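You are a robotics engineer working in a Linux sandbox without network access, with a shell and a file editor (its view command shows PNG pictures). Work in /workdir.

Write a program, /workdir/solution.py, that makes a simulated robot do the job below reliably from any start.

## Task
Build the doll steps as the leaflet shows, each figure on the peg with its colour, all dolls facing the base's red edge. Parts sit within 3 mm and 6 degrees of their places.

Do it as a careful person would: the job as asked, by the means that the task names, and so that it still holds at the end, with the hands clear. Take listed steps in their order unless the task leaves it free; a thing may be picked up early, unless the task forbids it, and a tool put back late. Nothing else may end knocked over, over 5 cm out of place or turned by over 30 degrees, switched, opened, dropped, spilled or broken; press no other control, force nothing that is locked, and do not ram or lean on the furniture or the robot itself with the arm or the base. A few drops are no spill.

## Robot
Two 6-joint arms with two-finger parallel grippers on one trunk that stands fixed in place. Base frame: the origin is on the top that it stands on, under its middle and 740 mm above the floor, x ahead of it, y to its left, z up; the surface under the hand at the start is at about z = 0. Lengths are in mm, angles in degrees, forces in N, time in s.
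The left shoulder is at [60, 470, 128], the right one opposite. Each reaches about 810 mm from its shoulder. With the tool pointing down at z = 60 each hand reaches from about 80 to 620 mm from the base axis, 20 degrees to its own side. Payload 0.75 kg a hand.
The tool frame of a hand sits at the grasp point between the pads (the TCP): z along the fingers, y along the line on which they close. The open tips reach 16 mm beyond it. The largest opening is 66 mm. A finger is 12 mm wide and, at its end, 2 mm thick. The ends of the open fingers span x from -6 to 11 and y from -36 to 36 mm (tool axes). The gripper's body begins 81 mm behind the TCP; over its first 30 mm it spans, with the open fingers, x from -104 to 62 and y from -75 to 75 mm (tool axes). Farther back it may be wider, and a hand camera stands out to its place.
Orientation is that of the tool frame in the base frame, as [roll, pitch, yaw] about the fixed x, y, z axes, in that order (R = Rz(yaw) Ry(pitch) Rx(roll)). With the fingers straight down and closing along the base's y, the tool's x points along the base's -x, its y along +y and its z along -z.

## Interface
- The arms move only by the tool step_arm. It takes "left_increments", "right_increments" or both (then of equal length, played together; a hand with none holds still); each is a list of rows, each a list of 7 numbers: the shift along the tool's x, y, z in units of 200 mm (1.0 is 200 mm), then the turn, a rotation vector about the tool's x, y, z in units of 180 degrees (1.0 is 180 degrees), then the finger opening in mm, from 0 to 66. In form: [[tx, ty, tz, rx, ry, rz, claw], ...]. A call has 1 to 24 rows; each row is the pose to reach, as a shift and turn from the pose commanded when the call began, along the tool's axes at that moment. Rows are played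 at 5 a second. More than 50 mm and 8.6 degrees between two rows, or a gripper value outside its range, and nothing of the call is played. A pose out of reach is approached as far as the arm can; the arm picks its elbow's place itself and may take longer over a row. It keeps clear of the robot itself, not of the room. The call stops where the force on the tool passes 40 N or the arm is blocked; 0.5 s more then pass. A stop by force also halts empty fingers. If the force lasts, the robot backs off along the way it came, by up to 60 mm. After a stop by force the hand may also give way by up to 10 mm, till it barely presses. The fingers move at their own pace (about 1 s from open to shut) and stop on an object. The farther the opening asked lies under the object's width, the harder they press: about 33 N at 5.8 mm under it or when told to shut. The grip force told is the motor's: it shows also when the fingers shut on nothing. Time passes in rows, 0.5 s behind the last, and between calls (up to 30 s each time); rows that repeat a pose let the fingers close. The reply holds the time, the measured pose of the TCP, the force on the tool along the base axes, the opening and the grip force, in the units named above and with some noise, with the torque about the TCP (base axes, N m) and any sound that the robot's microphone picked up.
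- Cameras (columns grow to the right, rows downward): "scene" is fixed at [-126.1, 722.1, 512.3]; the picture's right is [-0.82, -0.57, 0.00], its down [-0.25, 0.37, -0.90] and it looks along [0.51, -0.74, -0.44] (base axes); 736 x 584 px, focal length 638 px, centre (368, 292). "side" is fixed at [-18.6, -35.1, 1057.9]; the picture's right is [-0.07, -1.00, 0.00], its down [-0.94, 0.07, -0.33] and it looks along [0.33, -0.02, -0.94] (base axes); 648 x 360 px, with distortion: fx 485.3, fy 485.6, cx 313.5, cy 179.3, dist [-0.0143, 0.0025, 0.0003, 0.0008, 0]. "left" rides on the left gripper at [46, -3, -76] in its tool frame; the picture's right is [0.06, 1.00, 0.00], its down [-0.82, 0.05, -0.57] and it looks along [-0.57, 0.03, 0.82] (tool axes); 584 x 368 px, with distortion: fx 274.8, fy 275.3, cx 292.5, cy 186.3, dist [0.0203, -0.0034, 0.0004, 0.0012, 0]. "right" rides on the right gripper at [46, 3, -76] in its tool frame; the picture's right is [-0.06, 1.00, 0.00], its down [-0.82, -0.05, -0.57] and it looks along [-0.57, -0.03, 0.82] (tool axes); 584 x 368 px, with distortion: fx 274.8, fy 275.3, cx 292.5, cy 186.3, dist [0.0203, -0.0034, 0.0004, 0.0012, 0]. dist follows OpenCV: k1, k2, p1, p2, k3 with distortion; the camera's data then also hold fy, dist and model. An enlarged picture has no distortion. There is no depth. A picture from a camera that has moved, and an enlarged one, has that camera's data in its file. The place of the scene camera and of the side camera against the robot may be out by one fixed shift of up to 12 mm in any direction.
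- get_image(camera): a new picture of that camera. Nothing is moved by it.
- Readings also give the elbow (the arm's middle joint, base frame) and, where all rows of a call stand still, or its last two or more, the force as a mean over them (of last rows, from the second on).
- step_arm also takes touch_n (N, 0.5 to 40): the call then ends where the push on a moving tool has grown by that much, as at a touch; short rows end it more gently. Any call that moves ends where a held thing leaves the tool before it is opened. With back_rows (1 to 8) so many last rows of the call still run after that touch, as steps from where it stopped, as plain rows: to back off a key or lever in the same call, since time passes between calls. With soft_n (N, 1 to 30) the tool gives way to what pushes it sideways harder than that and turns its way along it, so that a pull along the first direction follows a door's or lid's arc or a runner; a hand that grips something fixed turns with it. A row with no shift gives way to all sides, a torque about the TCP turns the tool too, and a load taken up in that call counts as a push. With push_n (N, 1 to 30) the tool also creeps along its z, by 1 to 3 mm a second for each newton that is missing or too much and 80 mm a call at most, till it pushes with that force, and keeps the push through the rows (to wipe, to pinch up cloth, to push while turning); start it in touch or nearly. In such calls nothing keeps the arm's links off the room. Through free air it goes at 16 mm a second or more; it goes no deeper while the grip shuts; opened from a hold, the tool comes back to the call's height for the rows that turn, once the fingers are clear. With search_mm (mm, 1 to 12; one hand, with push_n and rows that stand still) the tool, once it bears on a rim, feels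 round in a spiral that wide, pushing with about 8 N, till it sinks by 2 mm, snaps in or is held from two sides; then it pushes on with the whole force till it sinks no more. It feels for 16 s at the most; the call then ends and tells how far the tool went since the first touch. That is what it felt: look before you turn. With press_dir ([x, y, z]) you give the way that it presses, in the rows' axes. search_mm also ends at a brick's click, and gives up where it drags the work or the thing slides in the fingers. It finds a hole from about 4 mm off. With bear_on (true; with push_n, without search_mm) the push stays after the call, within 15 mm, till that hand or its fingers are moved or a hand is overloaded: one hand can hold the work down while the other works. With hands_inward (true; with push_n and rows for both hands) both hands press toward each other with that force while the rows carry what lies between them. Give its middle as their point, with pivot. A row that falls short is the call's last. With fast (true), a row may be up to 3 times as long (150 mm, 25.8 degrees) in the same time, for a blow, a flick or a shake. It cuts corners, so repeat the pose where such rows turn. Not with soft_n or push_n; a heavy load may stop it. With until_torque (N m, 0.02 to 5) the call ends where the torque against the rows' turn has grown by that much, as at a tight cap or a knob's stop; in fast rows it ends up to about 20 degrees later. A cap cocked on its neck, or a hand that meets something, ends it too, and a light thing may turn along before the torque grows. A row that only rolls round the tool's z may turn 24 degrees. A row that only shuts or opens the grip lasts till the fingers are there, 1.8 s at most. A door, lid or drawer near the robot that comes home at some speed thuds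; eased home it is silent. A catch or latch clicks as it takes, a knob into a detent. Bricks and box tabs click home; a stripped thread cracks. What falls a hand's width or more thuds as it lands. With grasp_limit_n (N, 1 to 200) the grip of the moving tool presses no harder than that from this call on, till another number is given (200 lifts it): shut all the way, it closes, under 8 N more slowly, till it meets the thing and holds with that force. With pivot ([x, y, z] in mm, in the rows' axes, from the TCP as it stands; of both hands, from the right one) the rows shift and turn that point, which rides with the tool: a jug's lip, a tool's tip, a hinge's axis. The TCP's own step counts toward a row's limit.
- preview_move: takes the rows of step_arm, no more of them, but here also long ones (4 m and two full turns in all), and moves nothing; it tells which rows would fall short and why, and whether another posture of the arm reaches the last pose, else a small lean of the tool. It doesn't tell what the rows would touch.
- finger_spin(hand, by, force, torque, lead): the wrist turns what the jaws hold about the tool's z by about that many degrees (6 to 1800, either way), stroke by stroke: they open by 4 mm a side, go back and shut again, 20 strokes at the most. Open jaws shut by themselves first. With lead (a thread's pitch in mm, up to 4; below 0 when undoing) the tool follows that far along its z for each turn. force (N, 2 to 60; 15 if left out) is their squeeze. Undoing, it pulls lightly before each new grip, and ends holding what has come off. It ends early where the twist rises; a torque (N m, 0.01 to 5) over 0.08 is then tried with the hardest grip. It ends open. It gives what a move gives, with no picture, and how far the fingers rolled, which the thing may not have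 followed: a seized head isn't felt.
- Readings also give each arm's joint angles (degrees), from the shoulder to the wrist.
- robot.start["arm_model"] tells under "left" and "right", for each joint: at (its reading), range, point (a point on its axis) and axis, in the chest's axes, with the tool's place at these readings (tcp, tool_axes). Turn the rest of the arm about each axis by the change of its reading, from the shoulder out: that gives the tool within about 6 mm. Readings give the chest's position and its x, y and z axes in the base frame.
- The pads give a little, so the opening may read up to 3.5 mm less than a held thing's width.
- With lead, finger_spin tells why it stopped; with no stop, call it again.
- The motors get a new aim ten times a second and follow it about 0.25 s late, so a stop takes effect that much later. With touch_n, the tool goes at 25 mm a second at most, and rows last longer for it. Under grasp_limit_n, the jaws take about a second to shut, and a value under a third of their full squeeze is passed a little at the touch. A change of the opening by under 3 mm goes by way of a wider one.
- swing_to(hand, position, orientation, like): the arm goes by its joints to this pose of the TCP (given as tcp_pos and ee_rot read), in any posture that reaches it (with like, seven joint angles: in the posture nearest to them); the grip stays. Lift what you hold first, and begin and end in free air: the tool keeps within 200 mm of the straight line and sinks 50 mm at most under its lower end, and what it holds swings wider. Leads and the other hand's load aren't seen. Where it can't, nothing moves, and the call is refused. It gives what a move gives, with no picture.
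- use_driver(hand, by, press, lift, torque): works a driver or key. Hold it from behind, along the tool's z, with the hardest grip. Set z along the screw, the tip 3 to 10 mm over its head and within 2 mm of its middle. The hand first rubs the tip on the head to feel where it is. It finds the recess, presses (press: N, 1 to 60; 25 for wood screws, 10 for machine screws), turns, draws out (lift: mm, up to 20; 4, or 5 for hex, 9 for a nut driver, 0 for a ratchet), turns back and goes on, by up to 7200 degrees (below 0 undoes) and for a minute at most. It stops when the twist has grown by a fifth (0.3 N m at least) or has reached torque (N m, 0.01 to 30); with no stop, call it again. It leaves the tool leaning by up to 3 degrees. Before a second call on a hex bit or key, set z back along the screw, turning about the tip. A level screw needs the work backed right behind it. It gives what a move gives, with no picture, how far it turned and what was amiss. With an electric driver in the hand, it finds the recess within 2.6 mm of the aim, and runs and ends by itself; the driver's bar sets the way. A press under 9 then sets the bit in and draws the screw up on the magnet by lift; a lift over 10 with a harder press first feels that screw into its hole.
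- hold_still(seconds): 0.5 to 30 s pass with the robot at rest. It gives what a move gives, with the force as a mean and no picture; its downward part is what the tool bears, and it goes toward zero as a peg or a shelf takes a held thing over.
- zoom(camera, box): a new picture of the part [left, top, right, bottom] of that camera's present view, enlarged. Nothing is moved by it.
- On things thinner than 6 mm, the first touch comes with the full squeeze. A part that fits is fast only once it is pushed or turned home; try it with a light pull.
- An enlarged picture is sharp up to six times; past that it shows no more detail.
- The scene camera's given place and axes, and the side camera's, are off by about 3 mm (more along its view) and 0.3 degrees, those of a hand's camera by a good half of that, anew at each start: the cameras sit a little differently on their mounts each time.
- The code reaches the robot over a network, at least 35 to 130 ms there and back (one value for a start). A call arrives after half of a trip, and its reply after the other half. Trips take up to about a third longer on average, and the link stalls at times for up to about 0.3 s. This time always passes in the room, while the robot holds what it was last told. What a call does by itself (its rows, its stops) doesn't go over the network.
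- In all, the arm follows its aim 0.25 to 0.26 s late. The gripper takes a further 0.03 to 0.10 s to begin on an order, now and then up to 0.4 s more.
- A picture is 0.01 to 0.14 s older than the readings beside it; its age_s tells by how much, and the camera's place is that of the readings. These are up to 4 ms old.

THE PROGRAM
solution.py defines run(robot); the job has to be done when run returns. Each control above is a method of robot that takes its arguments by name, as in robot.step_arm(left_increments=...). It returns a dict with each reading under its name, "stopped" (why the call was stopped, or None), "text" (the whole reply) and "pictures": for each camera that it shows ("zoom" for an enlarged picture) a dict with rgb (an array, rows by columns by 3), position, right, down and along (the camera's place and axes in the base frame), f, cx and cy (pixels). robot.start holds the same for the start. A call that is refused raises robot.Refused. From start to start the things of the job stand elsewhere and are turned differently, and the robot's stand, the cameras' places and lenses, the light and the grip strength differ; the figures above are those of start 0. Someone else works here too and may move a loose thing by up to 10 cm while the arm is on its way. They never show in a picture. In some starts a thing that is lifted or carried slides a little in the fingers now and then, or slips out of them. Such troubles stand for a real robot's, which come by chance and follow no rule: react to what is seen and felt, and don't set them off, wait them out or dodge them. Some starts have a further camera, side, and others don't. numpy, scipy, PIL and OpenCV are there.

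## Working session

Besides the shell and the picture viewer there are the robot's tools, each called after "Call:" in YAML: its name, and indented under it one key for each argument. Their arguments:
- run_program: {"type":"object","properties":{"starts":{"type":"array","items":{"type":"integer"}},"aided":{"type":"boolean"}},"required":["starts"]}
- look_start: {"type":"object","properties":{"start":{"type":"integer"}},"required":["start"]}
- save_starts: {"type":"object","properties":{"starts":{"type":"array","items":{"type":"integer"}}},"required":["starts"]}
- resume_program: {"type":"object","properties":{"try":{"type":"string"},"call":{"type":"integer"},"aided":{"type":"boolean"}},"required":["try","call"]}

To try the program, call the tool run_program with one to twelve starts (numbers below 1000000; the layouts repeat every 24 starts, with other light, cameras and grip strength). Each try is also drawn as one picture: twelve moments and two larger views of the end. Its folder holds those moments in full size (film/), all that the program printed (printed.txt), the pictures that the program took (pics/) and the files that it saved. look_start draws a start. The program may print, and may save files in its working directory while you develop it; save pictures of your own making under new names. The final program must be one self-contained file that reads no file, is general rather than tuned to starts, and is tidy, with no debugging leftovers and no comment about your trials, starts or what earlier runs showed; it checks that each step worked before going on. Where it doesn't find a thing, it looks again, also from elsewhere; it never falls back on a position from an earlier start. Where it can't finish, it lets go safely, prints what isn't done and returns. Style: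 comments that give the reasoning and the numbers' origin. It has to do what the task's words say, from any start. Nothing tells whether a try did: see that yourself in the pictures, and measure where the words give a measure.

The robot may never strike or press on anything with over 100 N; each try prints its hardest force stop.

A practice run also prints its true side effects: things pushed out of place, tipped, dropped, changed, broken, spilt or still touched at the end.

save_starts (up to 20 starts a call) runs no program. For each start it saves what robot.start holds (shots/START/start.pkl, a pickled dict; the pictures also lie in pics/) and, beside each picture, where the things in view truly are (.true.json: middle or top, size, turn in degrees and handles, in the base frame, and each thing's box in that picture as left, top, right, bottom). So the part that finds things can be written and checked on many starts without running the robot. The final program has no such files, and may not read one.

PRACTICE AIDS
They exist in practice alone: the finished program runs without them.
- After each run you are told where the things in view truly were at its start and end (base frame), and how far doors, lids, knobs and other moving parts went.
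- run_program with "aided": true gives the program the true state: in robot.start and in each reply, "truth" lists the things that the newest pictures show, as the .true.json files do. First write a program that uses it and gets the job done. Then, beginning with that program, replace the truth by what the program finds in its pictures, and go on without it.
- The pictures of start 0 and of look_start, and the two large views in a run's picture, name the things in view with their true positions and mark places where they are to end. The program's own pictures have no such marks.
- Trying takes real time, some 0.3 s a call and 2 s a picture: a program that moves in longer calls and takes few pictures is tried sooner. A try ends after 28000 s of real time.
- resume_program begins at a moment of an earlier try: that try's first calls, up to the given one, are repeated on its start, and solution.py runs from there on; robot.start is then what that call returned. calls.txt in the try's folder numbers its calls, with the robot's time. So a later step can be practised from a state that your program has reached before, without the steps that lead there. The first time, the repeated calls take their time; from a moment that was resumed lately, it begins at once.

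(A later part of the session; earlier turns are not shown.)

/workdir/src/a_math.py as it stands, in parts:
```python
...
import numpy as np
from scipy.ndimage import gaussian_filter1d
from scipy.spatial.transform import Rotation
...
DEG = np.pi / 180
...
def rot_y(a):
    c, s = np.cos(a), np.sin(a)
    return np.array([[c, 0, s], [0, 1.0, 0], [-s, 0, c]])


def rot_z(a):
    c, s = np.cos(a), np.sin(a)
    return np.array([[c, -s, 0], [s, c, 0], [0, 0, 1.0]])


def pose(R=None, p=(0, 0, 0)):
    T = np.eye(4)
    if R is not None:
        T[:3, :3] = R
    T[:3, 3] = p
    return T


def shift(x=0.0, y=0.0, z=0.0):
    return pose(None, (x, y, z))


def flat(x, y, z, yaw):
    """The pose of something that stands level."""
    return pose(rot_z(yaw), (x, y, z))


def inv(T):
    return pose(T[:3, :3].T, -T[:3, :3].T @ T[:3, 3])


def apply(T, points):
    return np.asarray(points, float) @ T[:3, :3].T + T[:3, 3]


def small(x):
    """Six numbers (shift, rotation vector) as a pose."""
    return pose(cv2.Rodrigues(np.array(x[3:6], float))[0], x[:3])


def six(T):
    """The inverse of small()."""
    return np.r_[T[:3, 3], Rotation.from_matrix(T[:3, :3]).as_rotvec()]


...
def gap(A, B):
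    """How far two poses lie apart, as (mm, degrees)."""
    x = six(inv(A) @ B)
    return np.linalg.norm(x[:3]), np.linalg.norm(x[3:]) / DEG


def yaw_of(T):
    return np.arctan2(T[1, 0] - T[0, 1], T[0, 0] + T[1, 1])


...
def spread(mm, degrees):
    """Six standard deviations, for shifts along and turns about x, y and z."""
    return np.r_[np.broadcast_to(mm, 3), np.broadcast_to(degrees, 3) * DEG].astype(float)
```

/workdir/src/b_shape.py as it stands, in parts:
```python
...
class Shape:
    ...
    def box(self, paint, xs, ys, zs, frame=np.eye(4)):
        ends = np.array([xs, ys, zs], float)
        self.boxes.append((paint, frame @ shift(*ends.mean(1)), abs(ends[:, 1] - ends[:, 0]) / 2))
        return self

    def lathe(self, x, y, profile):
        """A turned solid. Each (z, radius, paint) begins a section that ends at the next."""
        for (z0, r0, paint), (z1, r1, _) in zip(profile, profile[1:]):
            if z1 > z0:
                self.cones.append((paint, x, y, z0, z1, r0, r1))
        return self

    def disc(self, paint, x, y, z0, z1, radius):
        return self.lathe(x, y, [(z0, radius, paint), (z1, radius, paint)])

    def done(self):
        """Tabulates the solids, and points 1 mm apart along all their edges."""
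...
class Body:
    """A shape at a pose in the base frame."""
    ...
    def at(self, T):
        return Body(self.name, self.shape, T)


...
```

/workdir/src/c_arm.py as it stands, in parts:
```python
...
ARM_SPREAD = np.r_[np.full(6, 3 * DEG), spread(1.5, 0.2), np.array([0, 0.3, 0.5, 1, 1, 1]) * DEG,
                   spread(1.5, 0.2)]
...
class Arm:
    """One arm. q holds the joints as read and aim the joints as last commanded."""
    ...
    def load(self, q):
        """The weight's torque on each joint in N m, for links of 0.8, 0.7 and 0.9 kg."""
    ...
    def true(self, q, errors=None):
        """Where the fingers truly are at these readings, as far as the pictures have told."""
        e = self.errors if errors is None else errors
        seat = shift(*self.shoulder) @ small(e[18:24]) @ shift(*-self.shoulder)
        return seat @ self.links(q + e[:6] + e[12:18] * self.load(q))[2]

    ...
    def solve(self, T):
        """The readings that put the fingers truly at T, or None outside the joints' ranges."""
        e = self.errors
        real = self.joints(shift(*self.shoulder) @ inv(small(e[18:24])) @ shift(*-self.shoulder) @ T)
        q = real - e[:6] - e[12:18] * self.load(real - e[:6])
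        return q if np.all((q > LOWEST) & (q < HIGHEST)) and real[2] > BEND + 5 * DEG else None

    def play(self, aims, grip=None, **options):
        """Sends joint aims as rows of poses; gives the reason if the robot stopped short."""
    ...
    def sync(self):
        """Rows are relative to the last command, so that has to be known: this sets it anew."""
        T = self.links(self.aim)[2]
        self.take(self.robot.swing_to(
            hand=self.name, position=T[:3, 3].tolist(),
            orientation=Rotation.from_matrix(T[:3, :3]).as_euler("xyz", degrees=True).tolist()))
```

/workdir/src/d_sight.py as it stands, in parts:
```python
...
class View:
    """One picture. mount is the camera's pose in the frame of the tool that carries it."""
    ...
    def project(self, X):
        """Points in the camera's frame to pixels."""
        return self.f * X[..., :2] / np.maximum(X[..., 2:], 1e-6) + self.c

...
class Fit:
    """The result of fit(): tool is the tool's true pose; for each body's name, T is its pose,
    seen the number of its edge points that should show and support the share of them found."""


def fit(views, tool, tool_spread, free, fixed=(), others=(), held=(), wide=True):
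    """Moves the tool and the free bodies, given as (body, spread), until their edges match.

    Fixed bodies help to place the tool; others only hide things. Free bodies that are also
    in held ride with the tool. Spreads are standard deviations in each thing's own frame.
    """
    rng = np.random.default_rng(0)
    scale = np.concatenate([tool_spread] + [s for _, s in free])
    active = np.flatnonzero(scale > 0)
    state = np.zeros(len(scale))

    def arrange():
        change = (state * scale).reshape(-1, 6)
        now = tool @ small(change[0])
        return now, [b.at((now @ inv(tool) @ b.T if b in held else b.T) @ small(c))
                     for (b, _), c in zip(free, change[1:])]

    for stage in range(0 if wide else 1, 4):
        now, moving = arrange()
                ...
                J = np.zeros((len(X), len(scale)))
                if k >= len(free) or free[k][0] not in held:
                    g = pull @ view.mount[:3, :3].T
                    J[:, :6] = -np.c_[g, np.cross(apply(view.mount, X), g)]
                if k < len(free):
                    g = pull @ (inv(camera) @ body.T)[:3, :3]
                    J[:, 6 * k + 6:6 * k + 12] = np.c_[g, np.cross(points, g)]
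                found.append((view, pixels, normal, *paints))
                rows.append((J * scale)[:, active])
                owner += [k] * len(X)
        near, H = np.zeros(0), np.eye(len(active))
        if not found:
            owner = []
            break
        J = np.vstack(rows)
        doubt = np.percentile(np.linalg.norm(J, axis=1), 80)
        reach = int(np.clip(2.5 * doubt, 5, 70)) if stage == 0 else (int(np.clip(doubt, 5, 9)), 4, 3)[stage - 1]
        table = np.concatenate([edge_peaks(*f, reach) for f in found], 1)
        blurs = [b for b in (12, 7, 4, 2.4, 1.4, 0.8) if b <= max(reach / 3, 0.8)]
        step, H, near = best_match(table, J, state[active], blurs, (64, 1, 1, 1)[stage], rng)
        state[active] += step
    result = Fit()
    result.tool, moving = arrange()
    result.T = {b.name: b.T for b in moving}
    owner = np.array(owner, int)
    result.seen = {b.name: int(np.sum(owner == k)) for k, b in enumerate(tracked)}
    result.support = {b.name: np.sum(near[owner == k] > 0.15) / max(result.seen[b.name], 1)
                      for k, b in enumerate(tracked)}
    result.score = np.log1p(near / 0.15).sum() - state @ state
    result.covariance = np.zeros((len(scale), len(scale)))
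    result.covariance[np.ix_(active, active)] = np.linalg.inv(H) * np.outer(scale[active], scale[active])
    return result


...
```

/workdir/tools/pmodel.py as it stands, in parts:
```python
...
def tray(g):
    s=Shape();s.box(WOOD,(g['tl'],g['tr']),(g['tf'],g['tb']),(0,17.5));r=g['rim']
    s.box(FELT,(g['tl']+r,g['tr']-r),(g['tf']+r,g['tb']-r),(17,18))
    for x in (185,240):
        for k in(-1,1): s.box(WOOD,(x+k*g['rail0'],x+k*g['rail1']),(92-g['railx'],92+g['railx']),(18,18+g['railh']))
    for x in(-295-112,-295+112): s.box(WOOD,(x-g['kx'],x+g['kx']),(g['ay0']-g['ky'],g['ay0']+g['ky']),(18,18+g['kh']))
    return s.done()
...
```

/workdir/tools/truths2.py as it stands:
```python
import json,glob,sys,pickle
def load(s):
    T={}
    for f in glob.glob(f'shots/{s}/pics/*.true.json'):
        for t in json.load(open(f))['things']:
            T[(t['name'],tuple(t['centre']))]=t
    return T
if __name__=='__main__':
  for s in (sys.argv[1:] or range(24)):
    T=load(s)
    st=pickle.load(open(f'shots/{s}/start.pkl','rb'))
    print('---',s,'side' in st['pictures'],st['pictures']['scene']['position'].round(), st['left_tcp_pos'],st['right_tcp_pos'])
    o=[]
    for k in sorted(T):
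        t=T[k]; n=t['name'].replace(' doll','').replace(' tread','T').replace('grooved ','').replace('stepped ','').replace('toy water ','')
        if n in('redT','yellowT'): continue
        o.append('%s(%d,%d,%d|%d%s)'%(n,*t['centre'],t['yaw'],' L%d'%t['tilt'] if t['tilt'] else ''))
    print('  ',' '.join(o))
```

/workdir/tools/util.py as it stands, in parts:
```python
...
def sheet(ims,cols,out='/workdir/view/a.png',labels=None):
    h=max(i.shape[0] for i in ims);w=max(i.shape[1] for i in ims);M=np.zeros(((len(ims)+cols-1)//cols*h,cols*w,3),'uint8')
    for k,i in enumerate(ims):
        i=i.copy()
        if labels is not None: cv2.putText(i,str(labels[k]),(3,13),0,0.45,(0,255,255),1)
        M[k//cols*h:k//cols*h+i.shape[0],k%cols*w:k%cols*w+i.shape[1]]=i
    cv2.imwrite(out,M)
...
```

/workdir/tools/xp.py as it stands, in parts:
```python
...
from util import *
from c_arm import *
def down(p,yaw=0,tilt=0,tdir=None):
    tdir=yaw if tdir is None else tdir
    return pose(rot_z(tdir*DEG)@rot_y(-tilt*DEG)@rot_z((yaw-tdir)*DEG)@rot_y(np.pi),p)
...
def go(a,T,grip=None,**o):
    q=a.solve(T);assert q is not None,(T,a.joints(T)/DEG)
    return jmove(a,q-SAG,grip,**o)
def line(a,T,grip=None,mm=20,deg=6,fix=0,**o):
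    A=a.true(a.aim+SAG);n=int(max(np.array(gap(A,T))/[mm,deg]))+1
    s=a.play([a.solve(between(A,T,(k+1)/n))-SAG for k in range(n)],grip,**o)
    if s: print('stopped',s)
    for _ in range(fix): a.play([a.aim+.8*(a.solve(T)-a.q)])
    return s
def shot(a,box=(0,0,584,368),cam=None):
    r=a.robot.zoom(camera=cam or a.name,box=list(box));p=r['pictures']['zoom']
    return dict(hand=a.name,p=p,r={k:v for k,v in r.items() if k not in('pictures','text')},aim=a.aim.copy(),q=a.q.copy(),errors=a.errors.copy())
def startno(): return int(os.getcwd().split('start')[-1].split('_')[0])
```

```bash
cd /workdir && cat > src/e_parts.py <<'E'
from d_sight import *

# --------------------------------------------------------------------------------------
# The kit, as measured in enlarged pictures. Each part's frame has its origin in the middle
# of its underside, x to the right as one faces the steps, y to the back and z up.
# --------------------------------------------------------------------------------------
TRAY_TOP, BASE_TOP, GROOVE_FLOOR, SIDE_X = 18.0, 20.0, 10.0, 112.0
STEP_TOPS, STEP_YS, TREAD_TOP, PEG_Y, ARCH_Y = (35.0, 71.0, 107.0), (-54.0, 0.0, 54.0), 8.0, -6.0, 16.5
TREADS = {"green tread": (GREEN, {YELLOW: -84, BLUE: -28, PINK: 28, WHITE: 84}),
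          "yellow tread": (YELLOW, {PURPLE: -66, GREEN: 0, ORANGE: 66}),
          "red tread": (RED, {RED: -66, GREY: 0, BLACK: 66})}


def tray_shape():
    s = Shape().box(WOOD, (-429, 429), (-142, 178.5), (0, TRAY_TOP - 0.5))
    s.box(FELT, (-423.7, 423.7), (-136.7, 173.2), (TRAY_TOP - 1, TRAY_TOP))
    for k in (-1, 1):
        for x in (185, 240):
            s.box(WOOD, (x + 5 * k, x + 13 * k), (42, 142), (TRAY_TOP, TRAY_TOP + 9))
        s.box(WOOD, (-295 + 100 * k, -295 + 124 * k), (133.3, 157.3), (TRAY_TOP, TRAY_TOP + 11))
    return s.done()


def base_shape():
    s = Shape().box(RED, (-128, 128), (-93, -82.7), (0, BASE_TOP))
    s.box(WOOD, (-128, 128), (-82.7, -81.6), (0, BASE_TOP)).box(WOOD, (-128, 128), (81.6, 93), (0, BASE_TOP))
    s.box(WOOD, (-107, 107), (-81.6, 81.6), (0, BASE_TOP))
    for k in (-1, 1):
        s.box(WOOD, (107 * k, 117 * k), (-81.6, 81.6), (0, GROOVE_FLOOR))
        s.box(WOOD, (117 * k, 128 * k), (-81.6, 81.6), (0, BASE_TOP))
    return s.done()


def side_shape():
    s = Shape()
    for y, top in zip(STEP_YS, STEP_TOPS):
        s.box(PALE, (-4.5, 4.5), (y - 27, y + 27), (0, top))
        s.lathe(0, y + PEG_Y, [(top, 3, PALE), (top + 9, 3, PALE), (top + 12, 1.7, PALE)])
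    return s.done()


def tread_shape(paint, discs):
    top = TREAD_TOP
    s = Shape().box(paint, (-124, 124), (-26, 26), (0, top))
    for colour, x in discs.items():
        s.disc(WHITE, x, PEG_Y, top, top + 0.02, 19.5).disc(colour, x, PEG_Y, top + 0.02, top + 0.04, 18)
        s.lathe(x, PEG_Y, [(top, 4, PALE), (top + 5.5, 4, PALE), (top + 8, 2.8, PALE)])
    for x in (-SIDE_X, SIDE_X):
        for y in (PEG_Y, ARCH_Y) if paint == RED else (PEG_Y,):
            s.disc(HOLE, x, y, top, top + 0.02, 3.5)
    return s.done()
E
cat > src/f_eyes.py <<'E'
from e_parts import *
from c_arm import *

WHOLE = (0, 0, 584, 368)


def camera_pose(picture):
    u, _, v = np.linalg.svd(np.array([picture["right"], picture["down"], picture["along"]]).T)
    return pose(u @ v, picture["position"])


class Eyes:
    """The two hand cameras, and what their pictures have told about the arms' errors.

    The readings are up to 6 degrees off, but mostly by fixed amounts per joint. A Kalman
    filter learns these, with the tray's place, from every picture that shows the tray.
    """

    def __init__(self, robot, arms):
        self.robot, self.arms = robot, arms
        self.mount = {a: inv(a.reading) @ camera_pose(robot.start["pictures"][a.name]) for a in arms}
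        self.gain = {a: np.ones(3) for a in arms}
        self.tray = None
        self.state = np.zeros(51)
        self.doubt = np.diag(np.r_[ARM_SPREAD, ARM_SPREAD, 15, 15, 3 * DEG] ** 2)

    def snap(self, arm, box=WHOLE):
        """A picture; zoom is used even for the whole view because it undoes the lens."""
        picture = self.robot.zoom(camera=arm.name, box=[float(v) for v in box])["pictures"]["zoom"]
        return self.view(arm, picture, arm.q, arm.width)

    def view(self, arm, picture, q, width):
        view = View(picture, small(arm.errors[6:12]) @ self.mount[arm])
        view.arm, view.q = arm, q
        view.rgb *= self.gain[arm].astype(np.float32)
        # The fingers' outlines, 2.5 mm too large, are left out of every search.
        hidden = np.zeros(view.free.shape, np.uint8)
        for k in (-1, 1):
            corners = [(x, k * (width / 2 + y), z) for x, y, z in (
                (11, -2.5, 18.5), (-5, -2.5, 18.5), (-15, -2.5, -55), (33, -2.5, -50), (11, 4, 18.5),
                (20, 25, -50), (-14, 25, -55))]
            outline = view.project(apply(inv(view.mount), corners))
            cv2.fillConvexPoly(hidden, cv2.convexHull(np.rint(outline).astype(np.int32)), 1)
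        view.free = hidden == 0
        return view

    def predict(self, view, state):
        """For that state, the tool's pose that puts the camera right against the tray."""
        errors = state[:24] if view.arm is self.arms[0] else state[24:48]
        camera = view.arm.true(view.q, errors) @ small(errors[6:12]) @ self.mount[view.arm]
        moved = flat(*(state[48:50] - self.state[48:50]), 0, state[50] - self.state[50])
        return self.tray.T @ inv(moved) @ inv(self.tray.T) @ camera @ inv(view.mount)

    def locate(self, views, free=(), fixed=(), others=(), held=(), wide=True, learn=True):
        """fit() with the tool's pose and its doubt taken from the filter."""
        tool = self.predict(views[0], self.state)
        J = np.zeros((6, 51))
        first = 24 * self.arms.index(views[0].arm)
        for i in [*range(first, first + 24), 48, 49, 50]:
            J[:, i] = six(inv(tool) @ self.predict(views[0], self.state + 1e-5 * np.eye(51)[i])) / 1e-5
        # What the model leaves unexplained is about 1 mm and a quarter degree.
        doubt = J @ self.doubt @ J.T
        doubt += np.diag(spread(1.0, 0.25) ** 2 + 0.01 * np.diag(doubt))
        result = fit(views, tool, np.linalg.cholesky(doubt), free, [self.tray, *fixed], others, held, wide)
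        if learn and result.found > 0.5:
            gain = self.doubt @ J.T @ np.linalg.inv(doubt)
            step = gain @ six(inv(tool) @ result.tool)
            self.doubt = self.doubt + gain @ (result.covariance[:6, :6] - doubt) @ gain.T
            self.state = self.state + step
            self.arms[0].errors, self.arms[1].errors = self.state[:24], self.state[24:48]
            before, self.tray.T = self.tray.T, self.tray.T @ flat(step[48], step[49], 0, step[50])
            result.move(self.tray.T @ inv(before))
        return result
E
python3 - <<'E'
import re
s=open('/workdir/src/d_sight.py').read()
s=s.replace("from scipy","from scipy")
s=s.replace('''    seen the number of its edge points that should show and support the share of them found."""
''','''    seen the number of its edge points that should show and support the share of them found
    (found: of all bodies together)."""

    def move(self, change):
        self.tool, self.T = change @ self.tool, {name: change @ T for name, T in self.T.items()}
''')
s=s.replace('''def fit(views, tool, tool_spread,''','''def fit(views, tool, tool_root,''')
s=s.replace('''Spreads are standard deviations in each thing's own frame.
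''','''Spreads are standard deviations in each thing's own frame;
    tool_root is the square root of the tool's covariance.
''')
s=s.replace('''    scale = np.concatenate([tool_spread] + [s for _, s in free])
    active = np.flatnonzero(scale > 0)
    state = np.zeros(len(scale))
''','''    scale = block_diag(tool_root, *[np.diag(s) for _, s in free])
    scale = scale[:, scale.any(0)]
    state = np.zeros(scale.shape[1])
''')
s=s.replace("(state * scale).reshape(-1, 6)","(scale @ state).reshape(-1, 6)")
s=s.replace("rows.append((J * scale)[:, active])","rows.append(J @ scale)")
s=s.replace("np.eye(len(active))","np.eye(len(state))")
s=s.replace("state[active], blurs","state, blurs").replace("state[active] += step","state += step")
s=s.replace('''    result.covariance = np.zeros((len(scale), len(scale)))
    result.covariance[np.ix_(active, active)] = np.linalg.inv(H) * np.outer(scale[active], scale[active])
''','''    result.found = np.sum(near > 0.15) / (len(near) + 10)
    result.covariance = scale @ np.linalg.inv(H) @ scale.T
''')
open('/workdir/src/d_sight.py','w').write(s)
s=open('/workdir/src/a_math.py').read()
s=s.replace("from scipy.ndimage","from scipy.linalg import block_diag\nfrom scipy.ndimage")
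open('/workdir/src/a_math.py','w').write(s)
E
sed -i 's/^from c_arm import \*/from f_eyes import */' tools/xp.py
cat >> tools/xp.py <<'E'
def truth_of(n):
    import json,glob
    T={}
    for f in glob.glob(f'/workdir/shots/{n%24}/pics/*.true.json'):
        for t in json.load(open(f))['things']: T[t['name'],tuple(t['centre'])]=t
    return list(T.values())
def kit_bodies(n):
    B={};k=0
    for t in truth_of(n):
        x,y,z=t['centre'];T=flat(x,y,t['foot_top_z'][0],t['yaw']*DEG);nm=t['name']
        if nm=='grooved base': B['base']=Body('base',base_shape(),T)
        elif nm=='stepped side': k+=1;B['side%d'%k]=Body('side%d'%k,side_shape(),T)
        elif nm in TREADS: B[nm]=Body(nm,tread_shape(*TREADS[nm]),T)
    a=B['green tread'].T[:2,3];b=(B['side1'].T[:2,3]+B['side2'].T[:2,3])/2
    yaw=np.arctan2(*(b-a)[::-1])-np.arctan2(92-66,212.5+295);K=flat(*a,0,yaw)@shift(295,-66,0)
    return Body('tray',tray_shape(),K),B
def setup(robot,n):
    L,R=Arm(robot,'left'),Arm(robot,'right');L.sync();R.sync();E=Eyes(robot,[L,R]);E.tray,B=kit_bodies(n)
    return L,R,E,B
def calib(E,B,a,views):
    for p,yaw,tilt,tdir in views:
        go(a,down(p,yaw,tilt,tdir));v=E.snap(a);t0=a.tool
        f=E.locate([v],[(b,spread([1.5,1.5,0],[0,0,.7])) for b in B.values()])
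        for k in f.T:
            if f.seen[k]>30 and f.support[k]>.5: B[k].T=f.T[k]
        print(a.name,'cal %.2f'%f.found,np.round(gap(t0,f.tool),1))
CR=[([300,-60,220],50,0,50),([300,-130,200],0,10,0),([380,-150,200],90,10,60),([300,-80,180],100,25,30),([330,-60,170],20,25,90)]
CL=[([260,260,220],0,0,0),([300,200,180],-50,15,-50),([330,330,170],-90,10,-30),([300,150,170],-20,25,-90),([300,250,170],40,15,0)]
def dollpos(n,name):
    t=[t for t in truth_of(n) if name in t['name'] and ('doll' in t['name'] or 'pot' in t['name'])][0]
    return np.array([*t['centre'][:2],t['foot_top_z'][0]]),t['yaw']
def boxat(E,a,P,mm):
    X=apply(inv(a.tool@small(a.errors[6:12])@E.mount[a]),P);u=274.8*X[:2]/X[2]+[292.5,186.3];h=274.8*mm/X[2]/2
    return [max(u[0]-h*1.57,0),max(u[1]-h,0),min(u[0]+h*1.57,584),min(u[1]+h,368)]
E
cat > solution.py <<'E'
import sys
sys.path.insert(0,'/workdir/tools')
from xp import *
def run(robot):
    n=startno();L,R,E,B=setup(robot,n);log=[]
    def save(): pickle.dump(log,open('log.pkl','wb'))
    def pic(a,box=WHOLE,tag=''):
        s=shot(a,box);s.update(tag=tag,tool=a.tool,mount=small(a.errors[6:12])@E.mount[a],width=a.width);log.append(s);save()
    go(L,down([250,400,280],0))
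    calib(E,B,R,CR)
    if n==7:
        # dolls close up
        p,yaw=dollpos(n,'yellow')   # faces yaw-90
        f=yaw-90
        go(R,down(p+[0,0,170],f))
        for g,tilt,h in((f,25,30),):
            G=down(p+[0,0,h],g,tilt)
            go(R,G@shift(0,0,-70),50);pic(R,tag='pre')
            line(R,G,mm=12,fix=2);pic(R,tag='at');R.play([R.aim],0);R.play([R.aim]);print('w',R.width);pic(R,tag='grip')
            line(R,shift(0,0,140)@G);print('w',R.width);pic(R,tag='held');pic(R,boxat(E,R,R.tool[:3,3],70),'heldz')
        go(R,down([300,-200,250],30));go(R,down([300,-60,230],90,75))
        go(R,down([300,-60,230],90,75));
        go(L,down([300,90,215],-90,50))
        P=R.tool[:3,3];pic(L,tag='bottom');pic(L,boxat(E,L,P,110),'bottom')
        go(R,down([300,-60,230],60,25))
        for yaw in(-90,-45,0,45,90,135):
            go(R,down([300,-60,230],yaw,25 if yaw>0 else 0));pic(L,boxat(E,L,P,110),'side')
        print('w',R.width)
    else:
        go(R,down([250,-350,280],0));calib(E,B,L,CL);go(L,down([250,400,280],0))
        T=B['base'].T;G=T@pose(rot_z(0)@rot_y(np.pi)@rot_z(np.pi/2),(122.5,0,28))
        G=T@shift(122.5,0,27)@inv(flat(0,0,0,yaw_of(T)))@down([0,0,0],0)
        go(R,shift(0,0,150)@G,12);go(R,shift(0,0,40)@G,13);pic(R)
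        f=E.locate([E.snap(R)],[(B['base'],spread([2,2,0],[0,0,1]))]);T=f.T['base']
        G=T@shift(122.5,0,29)@inv(flat(0,0,0,yaw_of(T)))@down([0,0,0],0)
        G=R.tool@inv(f.tool)@G
        line(R,shift(0,0,15)@G,15,mm=8,fix=2);pic(R);line(R,G,mm=4,fix=2);pic(R);print(six(inv(G)@R.tool),R.force)
        R.play([R.aim],0);R.play([R.aim]);print('w',R.width,R.force);pic(R)
        H=inv(T)@G;B['base'].T=T
        for k in range(1,7):
            T2=T@flat(0,-12*k,0,-8*k*DEG)
            line(R,T2@H,mm=5,deg=2);print(k,R.width,R.force)
            f=E.locate([E.snap(R)],[(B['base'].at(R.tool@inv(H)),spread([5,5,1],[1,1,5]))],learn=False);x=six(inv(T2)@f.T['base']);print('  ',x[:3],x[3:]/DEG,f.support['base'])
        pic(R);R.play([R.aim],16);line(R,shift(0,0,100)@R.tool)
E
python3 -c "
import sys;sys.path.insert(0,'tools')
from xp import *
t,B=kit_bodies(7);print(t.T,B.keys(),dollpos(7,'yellow'))"; python3 tools/truths2.py 3 22 | cut -c1-400
```

```text
[[  0.   1.   0. 329.]
 [ -1.   0.   0.  -2.]
 [  0.   0.   1.   0.]
 [  0.   0.   0.   1.]] dict_keys(['base', 'side1', 'side2', 'green tread', 'yellow tread', 'red tread']) (array([ 389., -382.,   18.]), 134.0)
--- 3 True [-221. 1124.  621.] [320.2, 148.1, 233.0] [332.6, -117.8, 231.8]
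   black(553,-95,35|154) blue(431,-487,12|175 L98) green(154,-136,30|-54) greenT(400,303,35|-90) base(335,8,28|-90) orange(474,-28,48|52) pink(299,-246,48|9) purple(206,-49,48|8) red(494,-321,53|147) side(428,-232,78|-90) side(428,-177,78|-90) pot(161,-254,30|-39) white(433,-374,48|53) yellow(231,-236,48|-177)
--- 22 True [-573.  873.  696.] [328.7, 128.2, 256.4] [334.7, -111.2, 232.2]
   black(155,-179,35|107) blue(483,-291,48|-123) green(143,-370,30|138) greenT(402,308,35|-91) base(334,13,28|-91) orange(495,-372,48|19) pink(341,-438,30|-116) purple(174,-41,30|169) red(265,-368,53|-159) side(424,-228,78|-91) side(424,-173,78|-91) pot(119,-244,13|-82 L104) white(311,-292,48|-156) yellow(465,-130,48|48)
```

```bash
cd /workdir && sed -i 's/for g,tilt,h in((f,25,30),)/for g,tilt,h in((f+180,25,30),)/; s/go(R,down(p+\[0,0,170\],f))/go(R,down(p+[0,0,170],f+180))/; s/flat(0,-12\*k,0,-8\*k\*DEG)/flat(0,0,0,-8*k*DEG)/' solution.py && grep -n "f+180\|-8\*k" solution.py
```

```text
15:        go(R,down(p+[0,0,170],f+180))
16:        for g,tilt,h in((f+180,25,30),):
41:            T2=T@flat(0,0,0,-8*k*DEG)
```

Call:
run_program:
  starts: [7,14]

```text
start 7: the program ran to its end; ended at 62 s after 45 calls; force stops 0; side effects: none; picture: runs/009_start7/film.png
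truly, at the start (base frame, mm): grooved base middle [329.0, -2.0, 28.0], turned -90.0 degrees; stepped side middle [421.0, -187.0, 78.0], turned -90.0 degrees; stepped side middle [421.0, -242.0, 78.0], turned -90.0 degrees; green tread middle [395.0, 293.0, 35.0], turned -90.0 degrees; yellow doll middle [389.0, -382.0, 48.0], turned 134.0 degrees; blue doll middle [356.0, -459.0, 30.0], turned 40.0 degrees; pink doll middle [131.0, -316.0, 30.0], turned -32.0 degrees; white doll middle [203.0, 68.0, 48.0], turned -68.0 degrees; yellow tread middle [227.0, 293.0, 35.0], turned -90.0 degrees; purple doll middle [467.0, -57.0, 48.0], turned -171.0 degrees; green doll middle [127.0, -139.0, 30.0], turned 171.0 degrees; orange doll middle [160.0, -198.0, 30.0], turned -44.0 degrees; red tread middle [311.0, 293.0, 35.0], turned -90.0 degrees; red doll middle [263.0, -504.0, 11.0], turned 153.0 degrees; toy water pot middle [203.0, -451.0, 30.0], turned -125.0 degrees; black doll middle [533.0, -290.0, 35.0], turned -161.0 degrees
truly, at the end (base frame, mm): grooved base middle [329.0, -2.0, 28.0], turned -90.0 degrees; stepped side middle [421.0, -187.0, 78.0], turned -90.0 degrees; stepped side middle [421.0, -242.0, 78.0], turned -90.0 degrees; green tread middle [395.0, 293.0, 35.0], turned -90.0 degrees; yellow doll middle [356.0, -316.0, 48.0], turned 133.0 degrees; blue doll middle [356.0, -459.0, 30.0], turned 40.0 degrees; pink doll middle [131.0, -316.0, 30.0], turned -32.0 degrees; white doll middle [203.0, 68.0, 48.0], turned -68.0 degrees; yellow tread middle [227.0, 293.0, 35.0], turned -90.0 degrees; purple doll middle [467.0, -57.0, 48.0], turned -171.0 degrees; green doll middle [127.0, -139.0, 30.0], turned 171.0 degrees; orange doll middle [160.0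, -198.0, 30.0], turned -44.0 degrees; red tread middle [311.0, 293.0, 35.0], turned -90.0 degrees; red doll middle [263.0, -504.0, 11.0], turned 153.0 degrees; toy water pot middle [203.0, -451.0, 30.0], turned -125.0 degrees; black doll middle [533.0, -290.0, 35.0], turned -161.0 degrees
right cal 0.76 [3.6 1.5]
right cal 0.70 [2.4 0.9]
right cal 0.82 [5.4 0.4]
right cal 0.79 [7.2 0.5]
right cal 0.75 [2.4 0.3]
w 0.0
w 0.0
w 0.0

start 14: the program ran to its end; ended at 53 s after 55 calls; force stops 0; side effects: none; picture: runs/009_start14/film.png
truly, at the start (base frame, mm): grooved base middle [329.0, -2.0, 28.0], turned -90.0 degrees; stepped side middle [421.0, -187.0, 78.0], turned -90.0 degrees; stepped side middle [421.0, -242.0, 78.0], turned -90.0 degrees; green tread middle [395.0, 293.0, 35.0], turned -90.0 degrees; yellow doll middle [233.0, -438.0, 25.0], turned -172.0 degrees; blue doll middle [330.0, -453.0, 30.0], turned -103.0 degrees; pink doll middle [530.0, -286.0, 30.0], turned 74.0 degrees; white doll middle [145.0, -142.0, 30.0], turned -10.0 degrees; yellow tread middle [227.0, 293.0, 35.0], turned -90.0 degrees; purple doll middle [153.0, -10.0, 30.0], turned -69.0 degrees; green doll middle [431.0, -418.0, 48.0], turned -86.0 degrees; orange doll middle [135.0, -317.0, 30.0], turned -146.0 degrees; red tread middle [311.0, 293.0, 35.0], turned -90.0 degrees; red doll middle [553.0, -68.0, 35.0], turned -140.0 degrees; toy water pot middle [164.0, -88.0, 30.0], turned 29.0 degrees; black doll middle [249.0, -269.0, 53.0], turned 125.0 degrees
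truly, at the end (base frame, mm): grooved base middle [320.0, 3.0, 28.0], turned -134.0 degrees; stepped side middle [421.0, -187.0, 78.0], turned -90.0 degrees; stepped side middle [421.0, -242.0, 78.0], turned -90.0 degrees; green tread middle [395.0, 293.0, 35.0], turned -90.0 degrees; yellow doll middle [233.0, -438.0, 25.0], turned -171.0 degrees; blue doll middle [330.0, -453.0, 30.0], turned -103.0 degrees; pink doll middle [530.0, -286.0, 30.0], turned 74.0 degrees; white doll middle [145.0, -142.0, 30.0], turned -10.0 degrees; yellow tread middle [227.0, 293.0, 35.0], turned -90.0 degrees; purple doll middle [153.0, -10.0, 30.0], turned -69.0 degrees; green doll middle [431.0, -418.0, 48.0], turned -86.0 degrees; orange doll middle [135.0, -317.0, 30.0], turned -146.0 degrees; red tread middle [311.0, 293.0, 35.0], turned -90.0 degrees; red doll middle [553.0, -68.0, 35.0], turned -140.0 degrees; toy water pot middle [164.0, -88.0, 30.0], turned 29.0 degrees; black doll middle [249.0, -269.0, 53.0], turned 125.0 degrees
right cal 0.79 [13.3  4.2]
right cal 0.76 [2.3 0.5]
right cal 0.84 [1.8 0.2]
right cal 0.80 [1.2 0.2]
right cal 0.80 [0.6 0.2]
left cal 0.79 [8.4 5. ]
left cal 0.90 [4.2 0.4]
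left cal 0.85 [1.3 0.2]
left cal 0.82 [2.1 0.4]
left cal 0.79 [0.8 0.2]
[ 0.61 -1.27  1.35  0.    0.   -0.  ] [0.9 1.2 0.9]
w 10.9 [-0.8  0.2  3.4]
1 10.9 [6.4 3.9 2.7]
   [ 0.8   0.81 -1.46] [ 0.26 -1.04  4.64] 0.8421052631578947
2 11.5 [5.4 5.5 2.3]
   [-1.32 -0.26 -1.51] [ 0.33 -0.85  7.35] 0.8275862068965517
3 12.2 [3.  4.3 0.2]
   [-2.66 -6.2  -1.71] [-0.05  1.02  9.85] 0.8125
4 12.2 [ 2.3  3.  -0.4]
   [-2.53 -7.97 -2.27] [ 0.28  0.6  12.49] 0.7608695652173914
5 11.8 [-0.1 -1.2 -3.7]
   [  2.22 -11.13  -2.25] [-0.11 -0.64  8.45] 0.8061224489795918
6 10.9 [-2.7 -4.8 -3.7]
   [ 4.14 -8.42 -1.31] [ 0.03 -0.15  4.52] 0.75
```

```bash
cd /workdir
python3 - <<'E'
import sys;sys.path.insert(0,'tools')
from xp import *
L=pickle.load(open('runs/009_start7/log.pkl','rb'));L2=pickle.load(open('runs/009_start14/log.pkl','rb'))
sheet([l['p']['rgb'][...,::-1] for l in L[:2]+L2[1:]],3)
E
```

```text
(no output)
```

View /workdir/view/a.png

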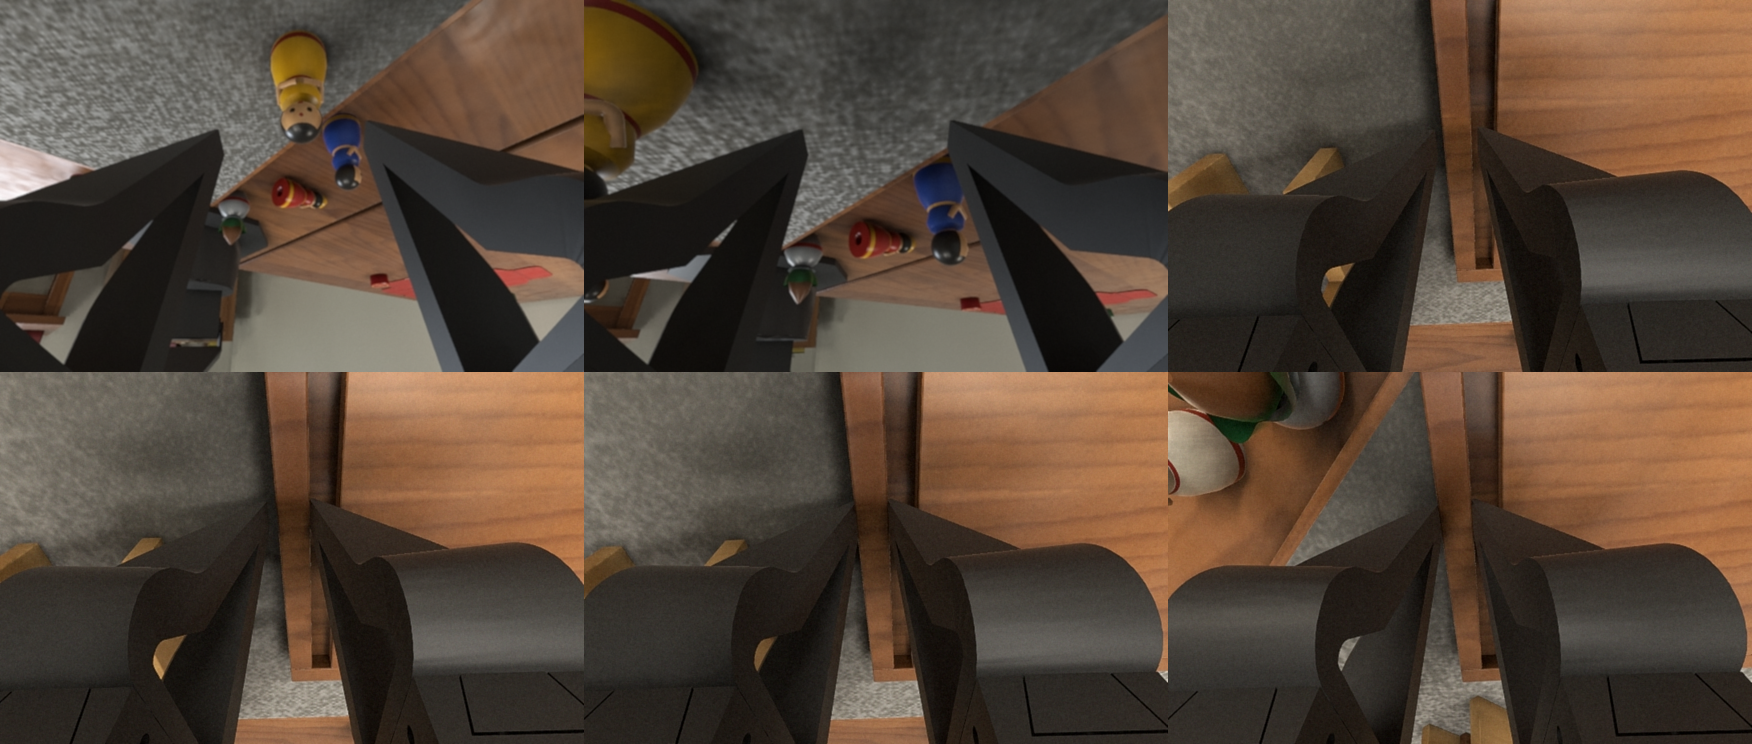

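```bash
cd /workdir
cat >> tools/xp.py <<'E'
def live(robot,a,name):
    r=robot.zoom(camera=a.name,box=[0,0,584,368]);T=r['truth'];T=T['things'] if isinstance(T,dict) else T
    t=[t for t in T if name in t['name']]
    return t[0] if t else None
E
cat > solution.py <<'E'
import sys
sys.path.insert(0,'/workdir/tools')
from xp import *
def run(robot):
    n=startno();L,R,E,B=setup(robot,n);log=[]
    def save(): pickle.dump(log,open('log.pkl','wb'))
    def pic(a,box=WHOLE,tag=''):
        s=shot(a,box);s.update(tag=tag,tool=a.tool,mount=small(a.errors[6:12])@E.mount[a],width=a.width,other=(R if a is L else L).tool);log.append(s);save()
    go(R,down([250,-350,280],0));calib(E,B,L,CL[:4]);go(L,down([250,400,280],0))
    calib(E,B,R,CR)
    name,tilt,h={11:('red doll',25,28),16:('blue doll',25,38),22:('blue doll',25,50),19:('pot',0,20),20:('pot',0,34),2:('purple doll',0,28)}[n]
    p,yaw=dollpos(n,name);g=yaw+90 if n not in(19,20) else 40
    if n==11: g=yaw-90
    if n==2: g=yaw+90-90
    go(R,down(p+[0,0,170],g))
    for k in range(3):
        G=down(p+[0,0,h],g,tilt)
        go(R,G@shift(0,0,-80),50);pic(R,tag='pre')
        line(R,G,mm=12,fix=2);t=live(robot,R,name)
        if t and np.hypot(*(t['centre'][:2]-p[:2]))>5: print('moved',t['centre']);p[:2]=t['centre'][:2];line(R,G@shift(0,0,-80));continue
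        break
    pic(R,tag='at');R.play([R.aim],0);R.play([R.aim]);print('w',R.width,live(robot,R,name));pic(R,tag='grip')
    line(R,shift(0,0,140)@G);print('w',R.width,live(robot,R,name),R.tool[:3,3]);pic(R,tag='held');pic(R,boxat(E,R,R.tool[:3,3],70),'heldz')
    go(R,down([300,-200,250],30));go(R,down([300,-60,230],90,75))
    go(L,down([300,70,215],-90,50))
    P=R.tool[:3,3];pic(L,boxat(E,L,P,90),'bottom')
    go(R,down([300,-60,230],60,25))
    for yaw in(-90,-45,0,45,90,135,180):
        T=down([300,-60,230],yaw,tilt)
        if R.solve(T) is None: continue
        go(R,T);pic(L,boxat(E,L,P,90),'side')
    print('w',R.width,live(robot,R,name),R.tool[:3,3]);pic(R,boxat(E,R,R.tool[:3,3],70),'heldz')
E
```

```text
(no output)
```

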